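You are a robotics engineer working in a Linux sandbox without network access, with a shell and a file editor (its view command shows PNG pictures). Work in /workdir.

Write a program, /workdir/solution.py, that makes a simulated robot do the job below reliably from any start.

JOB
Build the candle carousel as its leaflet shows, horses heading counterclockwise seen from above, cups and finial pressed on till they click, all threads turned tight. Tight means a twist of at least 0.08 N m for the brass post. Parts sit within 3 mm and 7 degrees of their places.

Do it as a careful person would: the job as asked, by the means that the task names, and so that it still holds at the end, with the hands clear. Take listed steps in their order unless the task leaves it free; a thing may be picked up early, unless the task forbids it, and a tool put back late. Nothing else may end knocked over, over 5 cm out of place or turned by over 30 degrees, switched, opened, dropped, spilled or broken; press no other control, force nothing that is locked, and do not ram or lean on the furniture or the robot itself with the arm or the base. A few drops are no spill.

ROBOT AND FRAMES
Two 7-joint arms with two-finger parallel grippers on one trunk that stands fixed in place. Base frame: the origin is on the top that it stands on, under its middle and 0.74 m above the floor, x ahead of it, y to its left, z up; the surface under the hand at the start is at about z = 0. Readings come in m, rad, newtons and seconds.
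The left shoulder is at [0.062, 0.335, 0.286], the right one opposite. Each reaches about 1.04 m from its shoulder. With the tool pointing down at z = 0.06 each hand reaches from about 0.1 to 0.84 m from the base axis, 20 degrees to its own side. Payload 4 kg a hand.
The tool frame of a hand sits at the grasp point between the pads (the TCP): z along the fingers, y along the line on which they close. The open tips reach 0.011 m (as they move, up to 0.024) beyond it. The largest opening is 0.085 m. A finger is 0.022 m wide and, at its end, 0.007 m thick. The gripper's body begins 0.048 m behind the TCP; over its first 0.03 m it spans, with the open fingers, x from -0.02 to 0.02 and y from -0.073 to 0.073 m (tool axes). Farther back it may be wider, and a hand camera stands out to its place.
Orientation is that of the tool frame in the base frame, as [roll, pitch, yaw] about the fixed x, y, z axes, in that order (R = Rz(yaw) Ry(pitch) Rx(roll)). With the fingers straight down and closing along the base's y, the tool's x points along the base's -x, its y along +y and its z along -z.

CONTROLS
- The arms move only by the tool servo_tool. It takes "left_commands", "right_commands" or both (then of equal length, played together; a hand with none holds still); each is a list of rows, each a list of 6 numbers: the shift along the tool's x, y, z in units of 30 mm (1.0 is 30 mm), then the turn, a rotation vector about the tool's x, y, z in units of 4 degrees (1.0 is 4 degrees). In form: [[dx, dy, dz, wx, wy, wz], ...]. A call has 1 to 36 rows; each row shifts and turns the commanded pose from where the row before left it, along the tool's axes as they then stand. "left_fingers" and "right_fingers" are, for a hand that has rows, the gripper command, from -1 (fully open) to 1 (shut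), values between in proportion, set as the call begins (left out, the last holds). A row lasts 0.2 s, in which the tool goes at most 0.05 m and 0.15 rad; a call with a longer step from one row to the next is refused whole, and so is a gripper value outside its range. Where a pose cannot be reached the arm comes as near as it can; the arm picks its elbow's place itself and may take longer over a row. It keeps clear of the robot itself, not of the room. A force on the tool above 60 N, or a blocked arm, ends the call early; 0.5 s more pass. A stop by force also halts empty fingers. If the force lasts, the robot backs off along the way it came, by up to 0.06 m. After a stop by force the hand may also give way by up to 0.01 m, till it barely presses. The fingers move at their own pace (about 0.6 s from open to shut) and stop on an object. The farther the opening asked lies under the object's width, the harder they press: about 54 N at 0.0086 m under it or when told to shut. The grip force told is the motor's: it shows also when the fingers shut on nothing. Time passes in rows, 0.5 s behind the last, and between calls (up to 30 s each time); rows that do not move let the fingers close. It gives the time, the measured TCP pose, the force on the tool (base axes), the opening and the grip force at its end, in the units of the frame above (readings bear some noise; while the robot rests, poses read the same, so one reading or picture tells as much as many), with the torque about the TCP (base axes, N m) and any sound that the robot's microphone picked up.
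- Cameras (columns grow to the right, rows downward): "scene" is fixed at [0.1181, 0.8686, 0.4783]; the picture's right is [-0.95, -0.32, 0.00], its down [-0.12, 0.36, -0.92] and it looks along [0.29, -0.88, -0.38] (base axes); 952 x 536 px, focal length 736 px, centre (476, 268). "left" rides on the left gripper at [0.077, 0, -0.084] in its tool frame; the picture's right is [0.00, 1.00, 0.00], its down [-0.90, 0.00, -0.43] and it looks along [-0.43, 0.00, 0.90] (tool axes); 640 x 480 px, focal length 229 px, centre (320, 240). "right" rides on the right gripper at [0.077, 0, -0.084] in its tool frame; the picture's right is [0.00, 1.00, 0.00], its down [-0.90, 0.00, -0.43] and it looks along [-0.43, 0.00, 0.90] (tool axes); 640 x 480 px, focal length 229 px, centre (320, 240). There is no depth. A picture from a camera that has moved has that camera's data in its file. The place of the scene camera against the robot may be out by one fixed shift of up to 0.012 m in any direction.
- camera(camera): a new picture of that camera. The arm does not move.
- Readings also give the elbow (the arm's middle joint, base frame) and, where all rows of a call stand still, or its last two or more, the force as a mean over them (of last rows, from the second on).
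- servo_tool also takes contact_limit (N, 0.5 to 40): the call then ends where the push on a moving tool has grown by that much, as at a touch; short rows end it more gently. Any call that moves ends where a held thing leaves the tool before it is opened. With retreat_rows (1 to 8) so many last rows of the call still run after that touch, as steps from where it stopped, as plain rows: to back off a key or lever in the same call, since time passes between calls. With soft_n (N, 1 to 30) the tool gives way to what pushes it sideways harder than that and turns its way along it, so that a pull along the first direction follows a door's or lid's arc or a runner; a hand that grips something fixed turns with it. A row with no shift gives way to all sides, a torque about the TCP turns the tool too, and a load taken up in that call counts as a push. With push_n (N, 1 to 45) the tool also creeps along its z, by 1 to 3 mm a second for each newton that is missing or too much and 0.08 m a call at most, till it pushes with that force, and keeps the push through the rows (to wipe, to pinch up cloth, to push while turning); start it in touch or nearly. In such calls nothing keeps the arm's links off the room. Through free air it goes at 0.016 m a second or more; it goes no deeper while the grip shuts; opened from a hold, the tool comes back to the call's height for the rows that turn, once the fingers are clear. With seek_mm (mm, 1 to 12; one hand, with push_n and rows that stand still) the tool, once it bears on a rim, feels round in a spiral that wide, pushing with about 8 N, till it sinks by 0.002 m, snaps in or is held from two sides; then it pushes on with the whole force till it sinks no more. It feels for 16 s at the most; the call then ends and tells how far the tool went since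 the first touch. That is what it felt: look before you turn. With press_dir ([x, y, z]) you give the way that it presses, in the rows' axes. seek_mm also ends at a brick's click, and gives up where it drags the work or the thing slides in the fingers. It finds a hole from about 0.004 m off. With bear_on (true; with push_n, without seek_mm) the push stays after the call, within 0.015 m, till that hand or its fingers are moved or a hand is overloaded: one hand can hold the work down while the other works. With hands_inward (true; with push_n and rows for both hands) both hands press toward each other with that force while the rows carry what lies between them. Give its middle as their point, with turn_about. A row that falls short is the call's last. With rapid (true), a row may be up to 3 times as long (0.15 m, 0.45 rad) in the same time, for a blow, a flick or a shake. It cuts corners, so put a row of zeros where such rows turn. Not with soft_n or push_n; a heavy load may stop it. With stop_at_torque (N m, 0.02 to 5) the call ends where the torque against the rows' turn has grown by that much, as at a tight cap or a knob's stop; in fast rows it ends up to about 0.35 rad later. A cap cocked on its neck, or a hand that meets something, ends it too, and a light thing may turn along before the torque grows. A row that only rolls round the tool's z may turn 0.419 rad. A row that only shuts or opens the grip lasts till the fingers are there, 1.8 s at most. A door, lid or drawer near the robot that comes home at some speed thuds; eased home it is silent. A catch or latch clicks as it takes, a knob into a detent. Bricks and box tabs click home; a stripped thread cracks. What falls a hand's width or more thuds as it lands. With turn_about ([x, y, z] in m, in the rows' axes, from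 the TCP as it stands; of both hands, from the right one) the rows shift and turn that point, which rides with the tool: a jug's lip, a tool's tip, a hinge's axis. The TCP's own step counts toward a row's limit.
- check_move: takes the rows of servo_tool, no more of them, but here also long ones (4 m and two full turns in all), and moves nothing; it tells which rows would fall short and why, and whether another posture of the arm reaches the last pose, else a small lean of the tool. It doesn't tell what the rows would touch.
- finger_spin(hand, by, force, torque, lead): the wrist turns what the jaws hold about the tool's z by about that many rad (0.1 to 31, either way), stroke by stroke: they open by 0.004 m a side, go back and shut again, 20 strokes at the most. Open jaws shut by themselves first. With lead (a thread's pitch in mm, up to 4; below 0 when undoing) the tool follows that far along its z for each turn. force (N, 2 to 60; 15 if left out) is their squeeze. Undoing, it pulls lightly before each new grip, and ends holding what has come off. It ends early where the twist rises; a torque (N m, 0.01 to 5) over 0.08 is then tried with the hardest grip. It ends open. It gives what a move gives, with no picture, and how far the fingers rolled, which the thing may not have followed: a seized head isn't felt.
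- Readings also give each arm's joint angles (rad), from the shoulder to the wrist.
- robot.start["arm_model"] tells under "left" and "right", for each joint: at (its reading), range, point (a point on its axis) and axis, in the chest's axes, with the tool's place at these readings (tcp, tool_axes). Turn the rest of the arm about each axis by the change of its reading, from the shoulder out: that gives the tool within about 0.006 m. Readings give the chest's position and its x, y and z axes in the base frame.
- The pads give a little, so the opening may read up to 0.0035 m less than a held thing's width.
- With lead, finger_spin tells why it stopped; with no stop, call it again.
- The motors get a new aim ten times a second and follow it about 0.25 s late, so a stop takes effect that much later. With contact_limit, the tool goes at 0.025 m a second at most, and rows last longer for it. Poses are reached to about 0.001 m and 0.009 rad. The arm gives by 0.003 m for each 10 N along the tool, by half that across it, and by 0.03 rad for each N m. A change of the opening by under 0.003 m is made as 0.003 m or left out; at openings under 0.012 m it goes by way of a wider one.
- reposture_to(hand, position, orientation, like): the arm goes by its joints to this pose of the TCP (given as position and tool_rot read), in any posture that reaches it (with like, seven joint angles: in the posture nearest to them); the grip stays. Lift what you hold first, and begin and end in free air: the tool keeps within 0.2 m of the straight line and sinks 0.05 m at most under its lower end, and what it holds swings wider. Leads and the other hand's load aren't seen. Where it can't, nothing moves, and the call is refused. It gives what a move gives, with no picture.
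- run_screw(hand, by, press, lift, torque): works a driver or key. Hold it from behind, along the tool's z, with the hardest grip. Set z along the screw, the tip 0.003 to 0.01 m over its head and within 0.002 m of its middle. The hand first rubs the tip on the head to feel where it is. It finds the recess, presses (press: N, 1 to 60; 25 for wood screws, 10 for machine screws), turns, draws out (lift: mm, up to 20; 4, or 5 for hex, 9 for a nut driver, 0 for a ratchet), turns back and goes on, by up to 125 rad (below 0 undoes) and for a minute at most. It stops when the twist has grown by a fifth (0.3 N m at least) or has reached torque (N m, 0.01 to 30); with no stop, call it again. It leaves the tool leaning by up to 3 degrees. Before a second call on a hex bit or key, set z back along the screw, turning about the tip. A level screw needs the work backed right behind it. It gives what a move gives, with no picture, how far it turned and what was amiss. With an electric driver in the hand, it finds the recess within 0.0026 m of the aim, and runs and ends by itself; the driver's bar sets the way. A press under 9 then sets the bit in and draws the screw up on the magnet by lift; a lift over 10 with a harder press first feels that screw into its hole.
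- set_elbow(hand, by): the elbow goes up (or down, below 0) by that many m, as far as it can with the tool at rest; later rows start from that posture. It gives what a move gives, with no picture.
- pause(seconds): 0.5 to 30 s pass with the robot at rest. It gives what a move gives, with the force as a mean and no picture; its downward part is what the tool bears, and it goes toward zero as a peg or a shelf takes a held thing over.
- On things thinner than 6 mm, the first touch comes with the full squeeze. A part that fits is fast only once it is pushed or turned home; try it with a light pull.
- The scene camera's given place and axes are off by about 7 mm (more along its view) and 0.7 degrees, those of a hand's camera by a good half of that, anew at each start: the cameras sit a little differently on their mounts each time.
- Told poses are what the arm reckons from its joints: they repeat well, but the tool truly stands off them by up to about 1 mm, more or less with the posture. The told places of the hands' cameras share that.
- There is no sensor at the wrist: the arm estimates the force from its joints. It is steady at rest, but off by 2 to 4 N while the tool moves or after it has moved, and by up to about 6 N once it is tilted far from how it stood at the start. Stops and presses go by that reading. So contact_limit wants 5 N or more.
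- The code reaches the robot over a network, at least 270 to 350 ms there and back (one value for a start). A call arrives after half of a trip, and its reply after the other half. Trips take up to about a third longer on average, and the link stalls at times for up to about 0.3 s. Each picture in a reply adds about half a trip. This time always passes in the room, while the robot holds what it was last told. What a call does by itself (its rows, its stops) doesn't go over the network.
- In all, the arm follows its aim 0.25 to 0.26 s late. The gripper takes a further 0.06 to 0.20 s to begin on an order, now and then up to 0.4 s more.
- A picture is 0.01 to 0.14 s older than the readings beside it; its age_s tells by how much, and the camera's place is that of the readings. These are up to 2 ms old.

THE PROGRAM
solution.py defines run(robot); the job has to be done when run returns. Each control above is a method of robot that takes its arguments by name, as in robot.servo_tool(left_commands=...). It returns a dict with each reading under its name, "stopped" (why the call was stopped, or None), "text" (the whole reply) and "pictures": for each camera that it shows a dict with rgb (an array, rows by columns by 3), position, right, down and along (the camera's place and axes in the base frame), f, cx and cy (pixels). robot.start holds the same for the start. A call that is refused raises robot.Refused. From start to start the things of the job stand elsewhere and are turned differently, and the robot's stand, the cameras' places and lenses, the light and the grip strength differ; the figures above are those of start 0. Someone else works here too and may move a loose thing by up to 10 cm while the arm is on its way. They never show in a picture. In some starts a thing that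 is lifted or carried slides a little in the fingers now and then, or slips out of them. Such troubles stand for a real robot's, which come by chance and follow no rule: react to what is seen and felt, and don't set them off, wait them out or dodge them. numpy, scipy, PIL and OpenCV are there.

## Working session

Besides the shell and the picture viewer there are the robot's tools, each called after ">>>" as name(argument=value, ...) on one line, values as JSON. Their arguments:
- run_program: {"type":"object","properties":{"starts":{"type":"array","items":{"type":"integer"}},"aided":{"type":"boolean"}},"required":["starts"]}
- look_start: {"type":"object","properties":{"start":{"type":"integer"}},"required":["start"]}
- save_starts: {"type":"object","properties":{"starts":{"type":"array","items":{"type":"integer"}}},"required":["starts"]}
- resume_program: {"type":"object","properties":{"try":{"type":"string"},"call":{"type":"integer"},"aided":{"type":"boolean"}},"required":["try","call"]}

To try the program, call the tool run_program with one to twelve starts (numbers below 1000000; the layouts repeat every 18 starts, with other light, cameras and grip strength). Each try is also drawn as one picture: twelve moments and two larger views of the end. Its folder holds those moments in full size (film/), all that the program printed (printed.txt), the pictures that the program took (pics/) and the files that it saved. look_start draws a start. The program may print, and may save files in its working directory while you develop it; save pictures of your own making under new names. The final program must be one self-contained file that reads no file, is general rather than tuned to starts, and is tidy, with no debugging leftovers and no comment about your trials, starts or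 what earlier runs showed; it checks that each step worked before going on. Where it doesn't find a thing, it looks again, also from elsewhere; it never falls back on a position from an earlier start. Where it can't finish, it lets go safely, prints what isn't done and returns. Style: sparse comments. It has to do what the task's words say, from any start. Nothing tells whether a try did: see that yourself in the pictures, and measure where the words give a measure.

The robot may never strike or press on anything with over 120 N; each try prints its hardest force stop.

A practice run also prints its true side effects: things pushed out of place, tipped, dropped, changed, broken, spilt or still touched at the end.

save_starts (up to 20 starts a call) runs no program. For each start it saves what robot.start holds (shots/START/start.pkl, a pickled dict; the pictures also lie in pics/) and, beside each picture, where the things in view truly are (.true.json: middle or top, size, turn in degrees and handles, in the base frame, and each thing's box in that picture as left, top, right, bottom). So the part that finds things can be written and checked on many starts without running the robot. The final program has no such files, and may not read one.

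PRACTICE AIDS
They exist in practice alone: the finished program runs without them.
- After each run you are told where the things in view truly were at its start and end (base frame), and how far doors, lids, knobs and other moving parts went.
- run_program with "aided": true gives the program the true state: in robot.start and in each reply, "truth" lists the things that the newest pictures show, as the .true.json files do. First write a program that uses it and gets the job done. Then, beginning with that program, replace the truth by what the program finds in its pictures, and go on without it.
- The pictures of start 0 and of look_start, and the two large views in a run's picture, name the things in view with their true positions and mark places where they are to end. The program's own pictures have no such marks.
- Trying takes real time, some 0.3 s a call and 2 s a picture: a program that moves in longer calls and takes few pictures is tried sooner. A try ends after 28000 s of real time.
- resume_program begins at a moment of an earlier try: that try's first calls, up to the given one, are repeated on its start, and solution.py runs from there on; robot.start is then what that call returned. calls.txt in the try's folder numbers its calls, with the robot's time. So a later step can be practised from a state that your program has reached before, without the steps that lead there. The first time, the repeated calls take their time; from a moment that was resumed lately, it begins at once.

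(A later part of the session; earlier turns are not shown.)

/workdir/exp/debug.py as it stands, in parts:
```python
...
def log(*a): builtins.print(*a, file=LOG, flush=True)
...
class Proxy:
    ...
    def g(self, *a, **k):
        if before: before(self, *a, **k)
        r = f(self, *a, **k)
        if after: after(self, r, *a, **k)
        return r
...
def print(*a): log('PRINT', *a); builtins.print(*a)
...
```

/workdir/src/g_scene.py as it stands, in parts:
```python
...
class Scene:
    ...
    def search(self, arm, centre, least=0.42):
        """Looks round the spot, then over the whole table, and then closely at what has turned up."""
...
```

```bash
cd /workdir && python3 stats.py 027_start33 | grep -E "^ hors" | cut -c1-400 | head -12; awk '/^== horse/{n++} n>=2' runs/027_start33/log.txt | grep -v -E "camera|fingers=-1.0|^ check|repos" | sed -n '1,200p' | grep -n -A26 -m1 -B14 "does not go in" | cut -c1-215
```

```text
 hors | r40/40 | hov0.81 0.64 0.04 | hand 2,-2,2 | B0.79 -0,-2 | SEEK | B0.85 -0,-2 | pl 0.82 1.00 
 hors | l40/40 | hov0.79 0.63 0.40 | hand -1,-4,2 | *slid 5.2 | B0.88 1,-0 | SEEK | SEEK | !!the horse does not go in | B0.91 1,-0 
 hors | SETDOWN 
 hors | l40/40 | hov0.71 0.69 -0.07 | hand -1,-1,0 | B0.74 -1,0 | SEEK | SEEK | !!the horse does not go in | B0.90 0,-0 
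 hors | hand 1,1,2 | B0.78 1,0 | SEEK | B0.83 1,0 | !!the horse is not to be seen in its place | B0.80 0,-0 | *found horse [327.6  3.  47. ] yaw 63.2 lean 0.0 TRUTH [328.  1. 72.] z [0.038, 0.106] yaw -116.0 tilt 16 (mine [327.8  3.5 75.5]) | B0.82 0,-0 | *found horse [327.6  3.  47. ] yaw 63.2 lean 0.0 TRUTH [328.  1. 72.] z [0.038, 0.106] yaw -116.0 tilt 16 (mine [327.8  3.5 75.5]) 
 hors | l40/40 | hov0.68 0.66 0.35 | hand 1,-0,-1 | B0.78 1,0 | B0.81 1,0 | pl 0.58 0.89 
 hors | r60/60 | hov0.51 0.56 0.28 | !!the horse is not in the fingers | B0.84 -0,-2 
 hors | r60/60 | hov0.49 0.49 0.32 | !!the horse is not in the fingers | B0.84 -0,-2 
 hors | r60/60 | hov0.47 0.49 0.20 | !!the horse is not in the fingers | B0.84 -0,-2 | B0.76 -0,-1 | *found horse [331.7 10.5 47.6] yaw 65.6 lean 19.3 TRUTH [322.  5. 73.] z [0.039, 0.107] yaw -114.0 tilt 20 (mine [322.7  9.2 74.6]) | B0.85 -0,-2 | *found horse [331.9  7.5 48.7] yaw 65.8 lean 19.1 TRUTH [322.  5. 73.] z [0.039, 0.107] yaw -114.0 tilt 20 (mine [322.9  9.6 75.7]) 
 hors | *turn | *drag horse | B0.82 0,0 | *found horse [330.4  6.4 47.9] yaw 65.7 lean 17.7 TRUTH [322.  5. 73.] z [0.039, 0.107] yaw -114.0 tilt 20 (mine [322.1  8.2 75.1]) | B0.80 1,-0 | *found horse [329.  5.7 47.6] yaw 63.4 lean 15.0 TRUTH [322.  5. 73.] z [0.039, 0.107] yaw -114.0 tilt 20 (mine [322.  7.8 75.1]) 
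 hors | *turn | *drag horse | B0.82 0,-0 | *found horse [326.1 -1.6 47.7] yaw 62.0 lean 18.7 TRUTH [322.  5. 73.] z [0.039, 0.107] yaw -114.0 tilt 20 (mine [321.  6.3 74.6]) | B0.81 0,-0 | *found horse [334.2 20.5 54.9] yaw -106.7 lean 39.4 TRUTH [322.  5. 73.] z [0.039, 0.107] yaw -114.0 tilt 20 (mine [321.3  7.4 76.7]) 
 hors | *turn | *drag horse | B0.83 0,-0 | *found horse [324.4 -4.2 48.7] yaw 60.7 lean 20.6 TRUTH [322.  5. 73.] z [0.039, 0.107] yaw -114.0 tilt 20 (mine [320.6  5.4 75.2]) | B0.81 0,-0 | *found horse [325.5  1.3 48.1] yaw -120.2 lean 14.6 TRUTH [322.  5. 73.] z [0.039, 0.107] yaw -114.0 tilt 20 (mine [318.2  2.5 75.7]) 
9- fetched [243.4 410.6   0. ] yaw -2.7 lean 0.0 TRUTH [244. 411.  29.] z [0.0, 0.057] yaw -3.0 tilt 0 (mine [243.9 410.6  28.5])
10- place tilt 40 cam -0.6
11-  #267 servo left=19 t731 [382.8 200.7 124.9] F [-1.  1. -2.] w12.1  
12-  #268 servo left=19 t736 [326.2 -14.8 114.2] F [-2.  3. -2.] w12.1  
13- in hand TRUTH [332.  -2.  89.] z [0.057, 0.121] yaw -113.0 tilt 9 (mine [332.6   2.1  87.1])
14-NOTE slid 5.2
15- base True snug 0.88 [368.2 -14.7   0. ] yaw -5.7 lean 0.0 TRUTH [369. -15.  16.] z [0.0, 0.032] yaw -96.0 tilt 0 (mine [368.2 -14.7  16. ]) [368.1 -14.7  36. ] yaw 126.4 lean 0.0TRUTH [369. -16. 103.] z [0.036, 
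16-  #270 servo left=2 t738 [325.1 -16.5 109.4] F [-2.  2.  0.] w12.1  
17- insert at [332.3   1.   40. ] yaw -113.6 lean 0.0 foot [332.    0.7  53.8] yaw -113.9 lean 0.1
18-  #271 servo left=10 contact_limit=6 t740 [324.5 -16.8 100.5] F [-3.  1. -0.] w12.1 stopped in row 8 (left hand): the force on the tool changed by as much 
19-  #272 servo left=5 push_n=8 seek_mm=3 t750 [322.9 -16.9 100.1] F [-3.  2.  0.] w12.1 stopped in row 5 (left hand): it sank and bears again, or is held from {'the left tool went since the first touch': [-0.0016, 
20-  #273 servo left=6 contact_limit=6 t752 [322.8 -17.1 100.1] F [-3.  2.  0.] w12.1 stopped in row 4 (left hand): the force on the tool changed by as much 
21-  #274 servo left=5 push_n=8 seek_mm=3 t769 [322.8 -16.2  99.6] F [-3. -0.  6.] w12.1  {'the left tool went since the first touch': [-0.0001, 0.0009, -0.0005]}
22-  #275 servo left=5 contact_limit=6 t771 [323.1 -15.6  99.4] F [-2.  1. -1.] w12.1 stopped in row 3 (left hand): the force on the tool changed by as much 
23:PRINT Trouble: the horse does not go in
24-  #276 servo left=3 fingers=0.92 t772 [323.6 -14.4  99.4] F [-2.  1. -1.] w12.1  
25-  #277 servo left=3 t774 [323.5 -14.1 111.5] F [-1.  1. -3.] w12.1  
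26-  #278 servo left=1 t775 [326.6 -15.2 119.2] F [-3.  2. -3.] w12.1  
27-  #280 servo left=19 t780 [412.1 -22.  269. ] F [-2. -2.  0.] w12.1  
28-  #281 servo left=18 t784 [488.2 -21.3 299.2] F [0. 0. 0.] w12.1  
29-  #284 servo left=22 t791 [375.4 104.8 299.4] F [ 0. -0. -2.] w12.1  
30-  #287 servo left=30 t799 [248.4  -8.  299.9] F [ 1.  2. -1.] w12.1  
31-  #290 servo left=23 t805 [ 361.6 -134.3  299.4] F [-1. -0. -1.] w12.1  
32- base True snug 0.91 [365.3 -13.8   0. ] yaw -5.6 lean 0.0 TRUTH [366. -14.  16.] z [0.0, 0.032] yaw -96.0 tilt 0 (mine [365.3 -13.8  16. ]) [365.3 -13.6  36. ] yaw 132.7 lean 0.0TRUTH [366. -14. 103.] z [0.036, 
33- review missing {} []
34-== horse state291 real 1133
35-  #294 servo left=22 t816 [452.3 136.4 122.9] F [-2.  0. -0.] w12.1  
36-  #295 servo left=21 t821 [377.4 381.   70.3] F [-1.  1. -2.] w12.1  
37-  #296 servo left=9 contact_limit=5 t824 [378.4 380.6  55.9] F [-1. -1. -0.] w12.1 stopped in row 9 (left hand): the force on the tool changed by as much 
38-  #297 servo left=3 fingers=0.553 t826 [378.5 380.6  55.9] F [-1. -1. -0.] w19.3  
39-  #298 servo left=5 t828 [377.6 380.8 111. ] F [-0.  0. -4.] w19.3  
40- set down [359.8 379.9   0. ] yaw 0.2 lean 0.0
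41-  #299 servo left=17 t832 [311.5 581.  356.3] F [-1. -1. -4.] w19.3  
42-== horse state299 real 1184
43- plan left charge 7.17 part [591.7 322.    0. ] yaw -141.1 lean 0.0 tilts 40/40 cam 0.6 w 0.012
44-  #301 servo left=25 fingers=0.341 t839 [577.2 309.5 105.8] F [-1.  0.  2.] w28.4  
45-  #303 servo left=9 contact_limit=9 t842 [578.8 310.8  55.2] F [-3.  1. -0.] w28.4  
46- hover score 0.71 snug 0.69  flipped -0.07 TRUTH [593. 322.  29.] z [0.0, 0.057] yaw -141.0 tilt 0 (mine [591.5 321.4  28.5])
47-  #304 servo left=2 t844 [578.7 311.   50.5] F [-2.  0. -0.] w28.4  
48-  #305 servo left=3 fingers=0.92 t845 [578.6 310.8  50.7] F [-1.  1.  1.] w12.1  
49-  #306 servo left=5 t847 [578.3 311.3 105.1] F [-1.  1. -1.] w12.1  
```

```bash
cd /workdir && cat > t26.py <<'E'
# horse insertions: errors in the pocket's frame (t = along the horse, r = across)
import re,sys,glob,numpy as np
def vec(s): return np.array(s.replace(',',' ').split(),float)
for f in sorted(sum([glob.glob(f'runs/{p}*/log.txt') for p in sys.argv[1:]],[])):
    kind=None; rec=None
    for l in open(f):
        if l.startswith('=='): kind=l.split()[1]
        if kind!='horse': continue
        if l.startswith(' place tilt'): rec=dict(seeks=[],tilt=l.split()[2],cam=l.split()[4])
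        if not rec: continue
        m=re.findall(r'TRUTH \[([^\]]*)\] z \[[^\]]*\] yaw (\S+) tilt (\d+) \(mine \[([^\]]*)\]',l)
        if l.startswith(' in hand') and m: rec['h']=vec(m[0][0])-vec(m[0][3]); rec['hy']=float(m[0][1]); rec['ht']=m[0][2]
        if l.startswith(' base') and len(m)>1 and 'at' not in rec:
            rec['c']=vec(m[1][0])-vec(m[1][3]); mine=float(re.findall(r'yaw (\S+) lean',l)[1]); rec['ty']=(float(m[1][1])-mine+60)%120-60
        if l.startswith(' insert at'): rec['at']=float(re.findall(r'yaw (\S+)',l)[0]); p=re.findall(r'\[([^\]]*)\]',l); rec['aim']=vec(p[1])-vec(p[0])
        if 'seek_mm' in l:
            m=re.search(r"first touch': \[([^\]]*)\]",l); rec['seeks'].append(vec(m[1])*1000 if m else np.zeros(3))
        if (l.startswith(' inserted') or 'does not go in' in l) and 'at' in rec and 'h' in rec and 'c' in rec:
            a=np.radians(rec['at']); R=np.array([[np.cos(a),np.sin(a)],[-np.sin(a),np.cos(a)]]); g=lambda v:'%4.1f,%4.1f'%tuple(R@v[:2])
            tot=R@(rec['h']+rec['aim']-rec['c'])[:2]-(39.1*np.radians(rec['ty']),0)
            z=re.search(r'foot \[([^\]]*)\]',l)
            print(f[5:8],f[14:16],rec['tilt'],rec['cam'],'hand',g(rec['h']),'tl',rec['ht'],'ctr',g(rec['c']),'yaw %4.1f'%rec['ty'],'TOT %4.1f,%4.1f'%tuple(tot),'z%.1f'%vec(z[1])[2] if z else 'FAIL',' '.join('(%s)'%g(s) for s in rec['seeks']))
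            rec=None
E
python3 t26.py 021 023 027
```

```text
021 37 40 0.6 hand -0.2,-0.5 tl 1 ctr  0.3, 0.3 yaw -0.6 TOT  0.1,-0.5 z40.1 
021 37 30 -0.5 hand -1.1, 0.1 tl 0 ctr -1.0,-0.6 yaw -0.4 TOT -0.2, 0.7 z40.3 
021 37 40 -0.6 hand  0.4,-0.6 tl 0 ctr  1.0,-1.1 yaw -0.6 TOT  0.1, 0.8 z40.0 
021 41 30 0.5 hand  0.0, 0.0 tl 1 ctr -0.0, 1.8 yaw 36.6 TOT -24.6,-2.2 FAIL (-1.7,-2.4) (-1.4,-2.8) (-1.6,-2.7)
021 41 30 0.5 hand -0.5, 0.3 tl 1 ctr  0.9, 1.6 yaw -0.6 TOT -0.2,-1.7 z40.1 ( 1.2, 1.5)
021 41 30 0.5 hand -0.8,-0.4 tl 0 ctr  0.1, 1.2 yaw  0.0 TOT -0.7,-1.8 z40.0 (-0.0, 0.2)
021 41 30 -0.5 hand -0.6, 0.3 tl 0 ctr  0.7,-0.3 yaw  0.4 TOT -1.9, 0.6 z40.2 
021 44 30 0.5 hand -0.7,-0.8 tl 1 ctr  0.1, 0.2 yaw  0.9 TOT -1.6,-0.5 z40.2 
021 44 30 -0.5 hand -1.0,-0.5 tl 1 ctr -0.4,-0.6 yaw  0.9 TOT -1.2, 0.2 z40.2 
021 44 30 -0.5 hand -1.9,-0.7 tl 0 ctr -0.4, 0.7 yaw  0.1 TOT -1.7,-1.7 z40.1 ( 0.2,-0.1)
021 46 30 0.5 hand  1.2, 0.9 tl 0 ctr  0.9, 1.5 yaw -0.4 TOT  0.8, 0.0 z40.3 
021 46 30 -0.5 hand -0.1,-0.5 tl 1 ctr -1.4,-0.9 yaw  0.8 TOT  0.6, 0.7 z40.1 (-0.4,-1.9)
021 46 40 0.6 hand -1.3, 0.3 tl 2 ctr -0.9, 0.3 yaw -0.3 TOT -0.5, 0.1 z41.8 
021 47 30 0.5 hand  2.0,-1.1 tl 0 ctr  0.7, 0.5 yaw -0.3 TOT  1.0,-1.5 z39.9 ( 0.1, 0.0)
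021 47 30 -0.5 hand -1.4, 0.6 tl 0 ctr -1.1, 0.7 yaw  0.1 TOT -0.6, 0.5 z40.2 
021 47 40 -0.6 hand -2.1,-0.1 tl 0 ctr -0.4,-0.0 yaw -0.6 TOT -1.1, 0.1 z40.3 
023 38 30 0.5 hand -0.4, 0.1 tl 0 ctr  0.8, 0.5 yaw -51.0 TOT 33.4, 0.0 FAIL (-3.4,-0.6) (-1.0,-3.4)
023 38 30 0.5 hand -0.1,-0.0 tl 1 ctr  0.2, 0.1 yaw -1.0 TOT  0.1,-0.0 z40.1 (-2.2,-0.7)
023 38 30 -0.5 hand -0.8,-0.7 tl 0 ctr -0.3,-0.8 yaw -0.2 TOT -0.1,-0.3 z40.3 
023 45 30 0.5 hand  1.4,-0.1 tl 0 ctr  1.4, 0.6 yaw -1.0 TOT  0.4,-0.3 z40.0 
023 45 30 -0.5 hand -1.8, 0.6 tl 1 ctr -0.6, 0.7 yaw -0.8 TOT -0.6,-0.4 z40.1 
023 45 30 -0.5 hand -2.3, 1.0 tl 0 ctr  0.5, 0.2 yaw -0.1 TOT -3.0, 0.8 z39.9 (-0.9, 0.1)
023 60 30 0.5 hand  0.1, 0.2 tl 0 ctr  1.3,-0.2 yaw -1.1 TOT -0.0, 0.0 z40.0 
023 60 30 -0.5 hand -2.3,-0.3 tl 0 ctr -0.4,-1.0 yaw  0.4 TOT -2.5, 1.1 z40.1 
023 60 30 0.5 hand -0.9, 0.4 tl 1 ctr  0.3, 0.6 yaw  0.9 TOT -1.5,-0.4 z40.8 
023 61 30 0.5 hand  0.2,-0.8 tl 1 ctr  1.5, 0.8 yaw -0.8 TOT -1.2,-1.0 z40.2 
023 61 30 0.5 hand  1.0, 0.6 tl 1 ctr  1.0, 1.2 yaw  0.1 TOT  0.3,-0.5 z39.9 (-0.9, 0.9)
023 61 30 -0.5 hand -1.1, 0.4 tl 1 ctr  0.5,-1.5 yaw  0.1 TOT -1.5, 1.7 z40.0 ( 1.3,-0.0)
023 66 30 -0.5 hand -0.6,-0.4 tl 1 ctr -0.4,-0.9 yaw  0.6 TOT -0.4, 0.9 z40.0 
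023 66 40 0.6 hand -2.0,-0.5 tl 1 ctr -0.5,-1.0 yaw -0.9 TOT -0.4, 0.7 z40.6 
023 66 30 -0.5 hand -0.9, 0.2 tl 1 ctr -0.4, 0.4 yaw -1.3 TOT  0.2, 0.2 z40.5 
023 68 30 0.5 hand  0.7, 0.1 tl 0 ctr  0.8,-0.6 yaw -0.4 TOT  0.7, 0.7 z39.9 
023 68 30 0.5 hand  0.8,-0.8 tl 0 ctr  1.0, 1.4 yaw -1.8 TOT  0.5,-2.4 z40.5 (-1.3, 0.0)
027 18 30 0.5 hand -0.1,-0.2 tl 1 ctr  0.8, 1.7 yaw 57.5 TOT -40.6,-2.0 FAIL ( 0.3,-3.5) ( 3.2, 1.2)
027 18 30 0.5 hand -0.4, 0.2 tl 0 ctr  0.1,-0.2 yaw -1.6 TOT  0.7, 0.6 z40.0 
027 18 30 -0.5 hand -1.0, 0.3 tl 0 ctr -0.6, 0.3 yaw  0.3 TOT -1.0,-0.0 z40.1 ( 3.1, 0.2)
027 18 40 0.6 hand -0.2,-0.3 tl 1 ctr -0.5,-0.7 yaw -0.3 TOT  0.3, 0.9 z40.1 
027 21 30 0.5 hand -0.5,-0.4 tl 0 ctr  0.2, 0.1 yaw -1.4 TOT  0.4,-0.3 z40.4 ( 1.3, 0.9)
027 21 40 0.6 hand -0.1,-0.2 tl 0 ctr -0.5, 1.5 yaw -0.1 TOT  0.5,-1.7 z39.6 (-0.8, 0.9)
027 21 30 0.5 hand  0.6,-0.4 tl 0 ctr  0.9, 0.2 yaw -0.4 TOT -0.6,-0.5 z39.8 
027 28 30 0.5 hand -0.5,-0.3 tl 1 ctr  0.9, 0.5 yaw  0.1 TOT -1.4,-1.0 z40.6 
027 28 30 -0.5 hand  0.2, 0.4 tl 0 ctr -0.4,-0.7 yaw -0.1 TOT  0.9, 1.2 z40.0 (-0.3,-0.6)
027 28 40 0.6 hand -1.6, 0.1 tl 1 ctr -0.3,-0.3 yaw -0.2 TOT -1.3, 0.7 z40.1 
027 29 30 0.5 hand  0.0,-0.6 tl 1 ctr  1.4,-1.1 yaw  0.0 TOT -1.9, 0.6 z41.1 (-0.8,-0.4)
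027 29 50 -0.8 hand -1.9, 0.4 tl 1 ctr -0.1,-0.4 yaw  0.2 TOT -2.1, 1.0 z39.4 
027 29 30 -0.5 hand -0.6,-0.3 tl 4 ctr -1.8,-0.0 yaw  0.5 TOT  0.4,-0.1 z42.7 
027 33 40 0.6 hand -2.5,-0.1 tl 0 ctr -1.1, 1.1 yaw  0.3 TOT -1.6,-1.7 z39.3 ( 0.4, 1.1)
027 33 40 -0.6 hand  4.0, 1.1 tl 9 ctr  0.8, 1.3 yaw  0.6 TOT  3.2,-0.4 FAIL ( 0.5,-1.5) (-0.8,-0.5)
027 33 40 0.6 hand -0.9,-0.7 tl 0 ctr -0.6,-0.3 yaw 11.0 TOT -8.3,-0.3 FAIL ( 0.3,-0.6) (-0.3, 2.0)
027 33 40 0.6 hand -1.4, 0.4 tl 10 ctr -1.1, 0.6 yaw -0.6 TOT  0.1,-0.7 z40.4 ( 0.0,-0.3)
027 33 39 -0.6 hand  0.7,-0.2 tl 2 ctr  0.8,-0.2 yaw -0.3 TOT  0.5, 0.3 z41.4 
027 34 30 0.5 hand  0.0,-0.6 tl 0 ctr -0.0, 1.2 yaw -1.0 TOT -0.4,-2.1 z40.2 (-0.5,-0.5)
027 34 40 0.6 hand -2.4,-0.1 tl 0 ctr -1.1,-0.2 yaw  0.6 TOT -1.2, 0.3 z40.1 
027 34 30 0.5 hand  0.3,-0.7 tl 0 ctr  1.1, 0.3 yaw -0.1 TOT -0.4,-1.0 z39.9 
027 35 30 -0.5 hand -0.8, 0.3 tl 0 ctr -1.4,-0.8 yaw  2.1 TOT -0.5, 0.6 z39.9 
027 35 30 -0.5 hand -0.9, 1.3 tl 1 ctr -0.4, 0.6 yaw  0.1 TOT -0.5, 0.3 z41.7 
027 35 40 -0.6 hand  2.1, 0.2 tl 4 ctr  1.1,-0.8 yaw  0.7 TOT  0.5, 0.4 z42.5 (-0.9, 1.7)
```

```bash
cd /workdir; ls; wc -l src/*.py
```

```text
build.sh
cal0.pkl
cal1.pkl
calall.py
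dev.py
dims.json
dims.py
dims2.py
exp
found
lg.sh
lib0.py
montage.py
pics
pics.py
replay.py
resume.txt
runs
seeks.py
shots
solution.py
src
src_old
src_v1
src_v2
src_v3
start0
stats.py
sub.py
t1.py
t10.py
t11.py
t12.py
t13.py
t14.py
t15.py
t16.py
t17.py
t18.py
t19.py
t2.py
t20.py
t21.py
t22.py
t23.py
t24.py
t25.py
t26.py
t3.py
t4.py
t5.py
t6.py
t7.py
t8.py
t9.py
truth.pkl
v
  155 src/a_geom.py
   94 src/b_shapes.py
  188 src/c_arm.py
  314 src/d_vision.py
  233 src/e_find.py
  254 src/f_plan.py
  302 src/g_scene.py
  324 src/h_task.py
 1864 total
```

```bash
cd /workdir; cat src/h_task.py
```

```text
# ---------------------------------------------------------------- building

MOST_TRIES = 16
COVERS = {'horse': ('fan', 'canopy'), 'candle': ('fan',)}


class Builder(Scene):
    def __init__(self, robot):
        super().__init__(robot)
        self.arm, self.refuge, self.misses, self.spurned = self.arms[0], None, 0, []

    def aim(self, goal, within, point=(0, 0, 0)):
        """Goes to the pose, then shifts till that point of the tool is where it should be."""
        arm = self.arm
        arm.servo(blend(arm.pose, goal, 0.015) + [goal])
        for _ in range(3):
            miss = apply(goal, point) - apply(arm.pose, point)
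            if norm(miss * (1, 1, 0.3)) < within:
                break
            arm.line(shifted(arm.pose, miss))

    def go_over(self, goal, shift, opening=None):
        self.refuge = None
        if not self.travel(self.arm, shifted(goal, shift), opening):
            raise Trouble('the hand did not get there')
        self.refuge = self.arm.pose

    def come_down(self, plan):
        """Brings the open fingers round the part, as it is seen from just above."""
        arm, part = plan.arm, plan.part
        self.arm, arm.width = arm, plan.width
        self.spurned.append(plan)
        self.go_over(plan.pick, plan.hover, plan.width + PICK_GAP)
        grip, view, others = inverse(part.pose) @ plan.pick, self.look(arm), self.all_but(part)
        if agreement(part, view, others)[1] > 0.4:
            seen = settle(part, [view], others, 0.004, 0.1, (8, 4, 2))
            if max(score(thing, [view], others) for thing in (part, seen)) < 0.25:
                raise Trouble(f'the {part.kind} is not where it was')
            part.pose = seen.pose
        pick = part.pose @ grip
        arm.line(shifted(pick, UP * 0.004), 0.006, contact_limit=9)
        if arm.pose[2, 3] > pick[2, 3] + 0.007:
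            raise Trouble(f'the hand met something over the {part.kind}')
        self.aim(pick, 0.0006 if part.kind == 'post' else 0.0015)
        return grip

    def fetch(self, plan):
        arm, part, grip = plan.arm, plan.part, self.come_down(plan)
        arm.stand(opening=plan.width - SQUEEZE)
        if not arm.grips:
            raise Trouble(f'the {part.kind} is not in the fingers')
        held = inverse(arm.pose) @ part.pose
        arm.load, self.misses = part.at(shifted(held, (0, inverse(grip)[1, 3] - held[1, 3], 0))), 0
        arm.servo([shifted(arm.pose, UP * 0.005)] + blend(arm.pose, shifted(arm.pose, plan.hover), 0.015))

    def check_hold(self, view):
        """Allows for the load having slid down in the fingers."""
        arm, others = self.arm, self.all_but()
        lowered = [arm.held.at(shifted(arm.held.pose, -UP * drop)) for drop in np.arange(-0.004, 0.017, 0.002)]
        part = max(lowered, key=lambda thing: snugness([thing], [view], others))
        part.pose = fit([part], [view], others, [0.0003, 0.0003, 0.002, 0, 0, 0], np.eye(4), (3, 2)) @ part.pose
        if arm.held.bottom - part.bottom > 0.0042:
            arm.load.pose = inverse(arm.pose) @ part.pose

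    def press(self, force, **options):
        return self.arm.stand(5, push_n=force, press_dir=self.arm.down, **options)

    def insert(self, seat):
        """Lowers the load on to its seat, feeling for the way in wherever it lands on a rim."""
        arm, entry, slack = self.arm, SEATS[self.arm.load.kind].entry, SEATS[self.arm.load.kind].slack
        arm.sounds = ''
        for seeks_left in reversed(range(4 if entry > 0.03 else 3)):
            height = arm.held.pose[2, 3] - seat[2, 3]
            arm.rise(-height - 0.006, 0.004 if height > 0.03 else 0.002, contact_limit=6)
            if arm.held.pose[2, 3] - seat[2, 3] < slack or 'snap' in arm.sounds:
                return
            if seeks_left:
                self.press(8, seek_mm=3)
        raise Trouble(f'the {arm.load.kind} does not go in')

    def click_home(self):
        arm = self.arm
        for force in (25, 35, 45):
            if 'snap' not in arm.sounds:
                self.press(force)
        if 'snap' not in arm.sounds:
            arm.rise(-0.01, 0.001, contact_limit=8)
        if 'snap' not in arm.sounds:
            raise Trouble(f'the {arm.load.kind} did not click')

    def screw_tight(self):
        """Starts the thread under a light push, so that it holds the post while the fingers take a new grip."""
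        arm = self.arm
        arm.servo([arm.pose @ spin(angle) for angle in np.clip(np.arange(-2, 10) * 0.1, 0, 0.8)], push_n=5)
        for _ in range(4):
            reply = arm.take(self.robot.finger_spin(hand=arm.side, by=12, force=20, torque=0.13, lead=1))
            if 'torque asked' in str(reply['stopped']):
                return
            if arm.opening < arm.width - 0.005:
                break
        raise Trouble('the post did not come tight')

    def release(self, pose, placed):
        arm, part = self.arm, self.arm.load.original
        part.pose, part.placed, arm.load, self.spurned = pose, placed, None, []
        arm.stand(opening=arm.width + RELEASE_GAP)
        arm.rise(HOVER, 0.012)

    def deliver(self, seat, place):
        arm, part = self.arm, self.arm.load.original
        kind, entry = part.kind, SEATS[part.kind].entry
        self.go_over(place, UP * (entry + PLACE_HOVER))
        view = self.look(arm)
        self.check_hold(view)
        if not self.sight_work([view]):
            if not self.sight_work(self.look_round(arm, self.base.middle) + [view]):
                raise Trouble('the base is not where it was')
            self.go_over(place, UP * (entry + PLACE_HOVER))
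        seat = min(self.seats(kind), key=lambda pose: norm((pose - seat)[:2, 3]))
        if kind != 'horse':
            seat = upright(seat[:3, 3], heading(arm.held.pose[:3, 0]))
        self.aim(shifted(seat @ inverse(arm.load.pose), UP * (entry + 0.007)), 0.0006, arm.load.pose[:3, 3])
        self.insert(seat)
        if kind in ('cup', 'finial'):
            self.click_home()
        if kind == 'post':
            self.screw_tight()
        self.release(seat, True)
        view = self.look(arm)
        self.sight_work([view])
        if kind not in FAST and score(part, [view], self.all_but(part)) < 0.3:
            self.things.remove(part)
            raise Trouble(f'the {kind} is not to be seen in its place')

    def set_down(self, stops):
        arm = self.arm
        found = onward(arm, stops, self.room_for(None, arm), 0)
        if not found:
            raise Trouble(f'there is no room to put the {arm.load.kind} down')
        self.go_over(found[1], UP * PLACE_HOVER)
        arm.rise(-arm.held.bottom - 0.003, 0.002, contact_limit=5)
        self.release(shifted(arm.held.pose, -UP * arm.held.bottom), False)

    def free_spots(self, part):
        """Places on the table within easy reach, the roomiest first."""
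        points = self.room_for(part).points
        spots = np.array(list(itertools.product(np.arange(0.16, 0.5, 0.02), np.arange(-0.5, 0.7, 0.02))))
        room = np.minimum(cdist(spots, points[points[:, 2] < 0.15, :2]).min(1) - part.shape.radius, 0.06)
        reach = cdist(spots, [arm.shoulder[:2] for arm in self.arms])
        charge = 0.02 * (ramp(reach, 0.62, 0.8) + ramp(reach, 0.3, 0.15)).sum(1) - room
        order = np.argsort(charge + 0.02 * norm(spots - part.middle[:2], axis=1))
        chosen = []
        for spot in spots[order][room[order] > 0.01]:
            if all(norm(spot - other) > 0.09 for other in chosen):
                chosen.append(spot)
        return chosen[:6]

    def put_aside(self):
        part = self.arm.load.original
        tips = [(0, 0)] + STEADY[part.kind] * bool(lean(part.pose) > 0.1)
        self.set_down([stop for spot in self.free_spots(part) for stop in stops_at(spot, part.kind, tips)])

    def take_off(self, part):
        """Lifts a part off the post again, to get at what is under it."""
        plan = pinch_from_above(self.arms, part, self.room_for)
        if not plan:
            raise Trouble(f'there is no way to lift the {part.kind} off')
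        self.fetch(plan)
        part.placed = False
        self.arm.rise(SEATS[part.kind].entry + PLACE_HOVER - HOVER, 0.01)

    def transfers(self, parts, goals, steepest=STEEPEST):
        """The ways to bring one of the parts to a goal, the best first, and those like one that has failed later."""
        def charge(plan):
            return plan.charge + sum(3 for failed in self.spurned if failed.arm is plan.arm
                                     and norm((failed.pick - plan.pick) * (1, 1, 1, 30)) < 1)

        return sorted(options(self.arms, parts, goals, self.room_for, steepest), key=charge)

    def to_seats(self, parts, seats):
        kind = parts[0].kind
        return [plan for plan in self.transfers(parts, seats, SEATS[kind].steepest) if kind != 'horse' or plan.width < 0.02]

    def staging(self, part, seats=None):
        """A transfer to a free spot from which the part can be taken to a seat or, without seats, be stood up."""
        kind, lying = part.kind, STEADY[part.kind] * bool(lean(part.pose) > 0.1)
        for spot in self.free_spots(part):
            stops = stops_at(spot, kind, [(0, 0)] + lying * (kind != 'horse') if seats else lying)
            there = stops and self.transfers([part], stops)
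            left = [part.at(stop) for stop in stops if any(plan.seat is stop for plan in there)]
            on = left and (self.to_seats(left, seats) if seats else self.transfers(left, stops_at(spot, kind, [(0, 0)])))
            both = [([plan for plan in there if plan.seat is stop], [plan for plan in on if plan.part.pose is stop])
                    for stop in stops]
            for first, second in sorted(filter(all, both), key=lambda pair: pair[0][0].charge + pair[1][0].charge)[:4]:
                plan = (first_feasible(second, self.room_for, SEATS[kind].entry if seats else 0, 6)
                        and first_feasible(first, self.room_for, 0, 10))
                if plan:
                    return plan
        return None

    def turn_turntable(self, horses):
        """Turns a free pocket to where one of the horses can be brought to it; False if that does not help."""
        turntable, = self.of_kind('turntable', True)
        riding = [turntable] + self.of_kind('horse', True)
        for angle in rad([60, -60, 120, -120, 180]):
            self.move(riding, self.about_post(angle))
            seats = self.free_seats('horse')
            helps = (first_feasible(self.to_seats(horses, seats), self.room_for, SEATS['horse'].entry, 10)
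                     or any(self.staging(horse, seats) for horse in horses))
            self.move(riding, self.about_post(-angle))
            plan = helps and pinch_from_above(self.arms, turntable, self.room_for)
            if plan:
                self.come_down(plan)
                self.arm.take(self.robot.finger_spin(hand=self.arm.side, by=-angle, force=5))
                self.arm.rise(HOVER, 0.012)
                self.move(riding, self.about_post(angle))
                self.search(self.arm, self.base.middle)
                return True
        return False

    def drag(self, part):
        """Draws a part that leaves no room for the fingers into the open, with their tips on top of it."""
        found = dragging(self.arms, part, self.room_for)
        if not found:
            return False
        self.arm, touch, shift = found
        self.arm.width = 0.0
        self.go_over(touch, UP * 0.02, 0.0)
        self.arm.rise(-0.025, 0.003, contact_limit=5)
        self.arm.line(shifted(self.arm.pose, shift), 0.005, push_n=6, press_dir=self.arm.down)
        self.arm.rise(HOVER, 0.012)
        self.things.remove(part)
        self.search(self.arm, part.middle + shift)
        return True

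    def mount(self, kind):
        """Brings one part to its seat, or a step nearer to that."""
        seat, seats, rehearsed = SEATS[kind], self.free_seats(kind), None
        covers = [part for name in COVERS.get(kind, ()) for part in self.of_kind(name, True)]
        if covers and not self.arm.load:
            self.take_off(covers[0])
        if self.arm.load and self.arm.load.kind != kind:
            return self.put_aside()
        if not self.arm.load:
            parts = self.of_kind(kind, False)
            if not parts:
                raise Trouble(f'a {kind} is missing')
            direct = first_feasible(self.to_seats(parts, seats), self.room_for, seat.entry)
            plan = direct or next(filter(None, (self.staging(part, goals) for goals in (seats, None) for part in parts)), None)
            if not plan:
                if kind == 'horse' and self.turn_turntable(parts) or any(map(self.drag, parts)):
                    return
                raise Trouble(f'there is no way to get a {kind} to its place')
            self.fetch(plan)
            if not direct:
                return self.set_down([plan.seat])
            rehearsed = plan.seat, plan.place
        found = self.misses < 2 and onward(self.arm, seats, self.room_for(None, self.arm), seat.entry, seat.steepest)
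        if not (found or rehearsed):
            return self.put_aside()
        self.deliver(*(found or rehearsed))
        if kind in ('horse', 'canopy', 'fan', 'finial') and kind not in self.to_do():
            self.search(self.arm, self.base.middle)

    def back_off(self):
        """Gets the hand, with its load if it still has one, up out of the work."""
        arm = self.arm
        if arm.load:
            part, arm.load = arm.load, None
            arm.stand(opening=arm.width - SQUEEZE)
            if arm.grips:
                arm.load = part
            else:
                self.things.remove(part.original)
        if self.refuge is not None and arm.pose[2, 3] < self.refuge[2, 3] - 0.005:
            if not arm.load:
                arm.stand(opening=max(arm.opening, arm.width + RELEASE_GAP))
            arm.rise(0.012, 0.004)
            arm.line(shifted(self.refuge, UP * 0.005), 0.01)
        self.refuge = None

    def recover(self):
        """Takes stock after a step has failed; when it has failed often, its parts are looked for afresh."""
        spot = self.arm.pose[:3, 3]
        self.back_off()
        if self.misses % 3 == 0 and not self.arm.load:
            self.doubted += self.of_kind(self.to_do()[0], False)
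            self.things = [thing for thing in self.things if thing not in self.doubted]
        elsewhere = self.arm.load or norm(spot - self.arm.home[:3, 3]) < 0.01
        self.search(self.arm, self.base.middle if elsewhere else spot, 0.42 if self.misses < 3 else 0.3)

    def build(self):
        tries, upset = Counter(), False
        while self.to_do() and tries[len(self.work)] < MOST_TRIES and not self.of_kind('finial', True):
            tries[len(self.work)] += 1
            try:
                if upset:
                    self.recover()
                else:
                    self.mount(self.to_do()[0])
                    self.park(self.arm)
                upset = False
            except (Trouble, self.robot.Refused) as trouble:
                print('Trouble:', trouble)
                upset, self.misses = True, self.misses + 1

    def stand_down(self):
        self.back_off()
        if self.arm.load:
            self.put_aside()
        self.park(self.arm)


def run(robot):
    builder = Builder(robot)
    try:
        builder.explore()
        builder.build()
        builder.stand_down()
    except (Trouble, robot.Refused) as trouble:
        print('Stopped:', trouble)
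    print('Not done: ' + ', '.join(builder.to_do()) if builder.to_do() else 'The carousel is built.')
```

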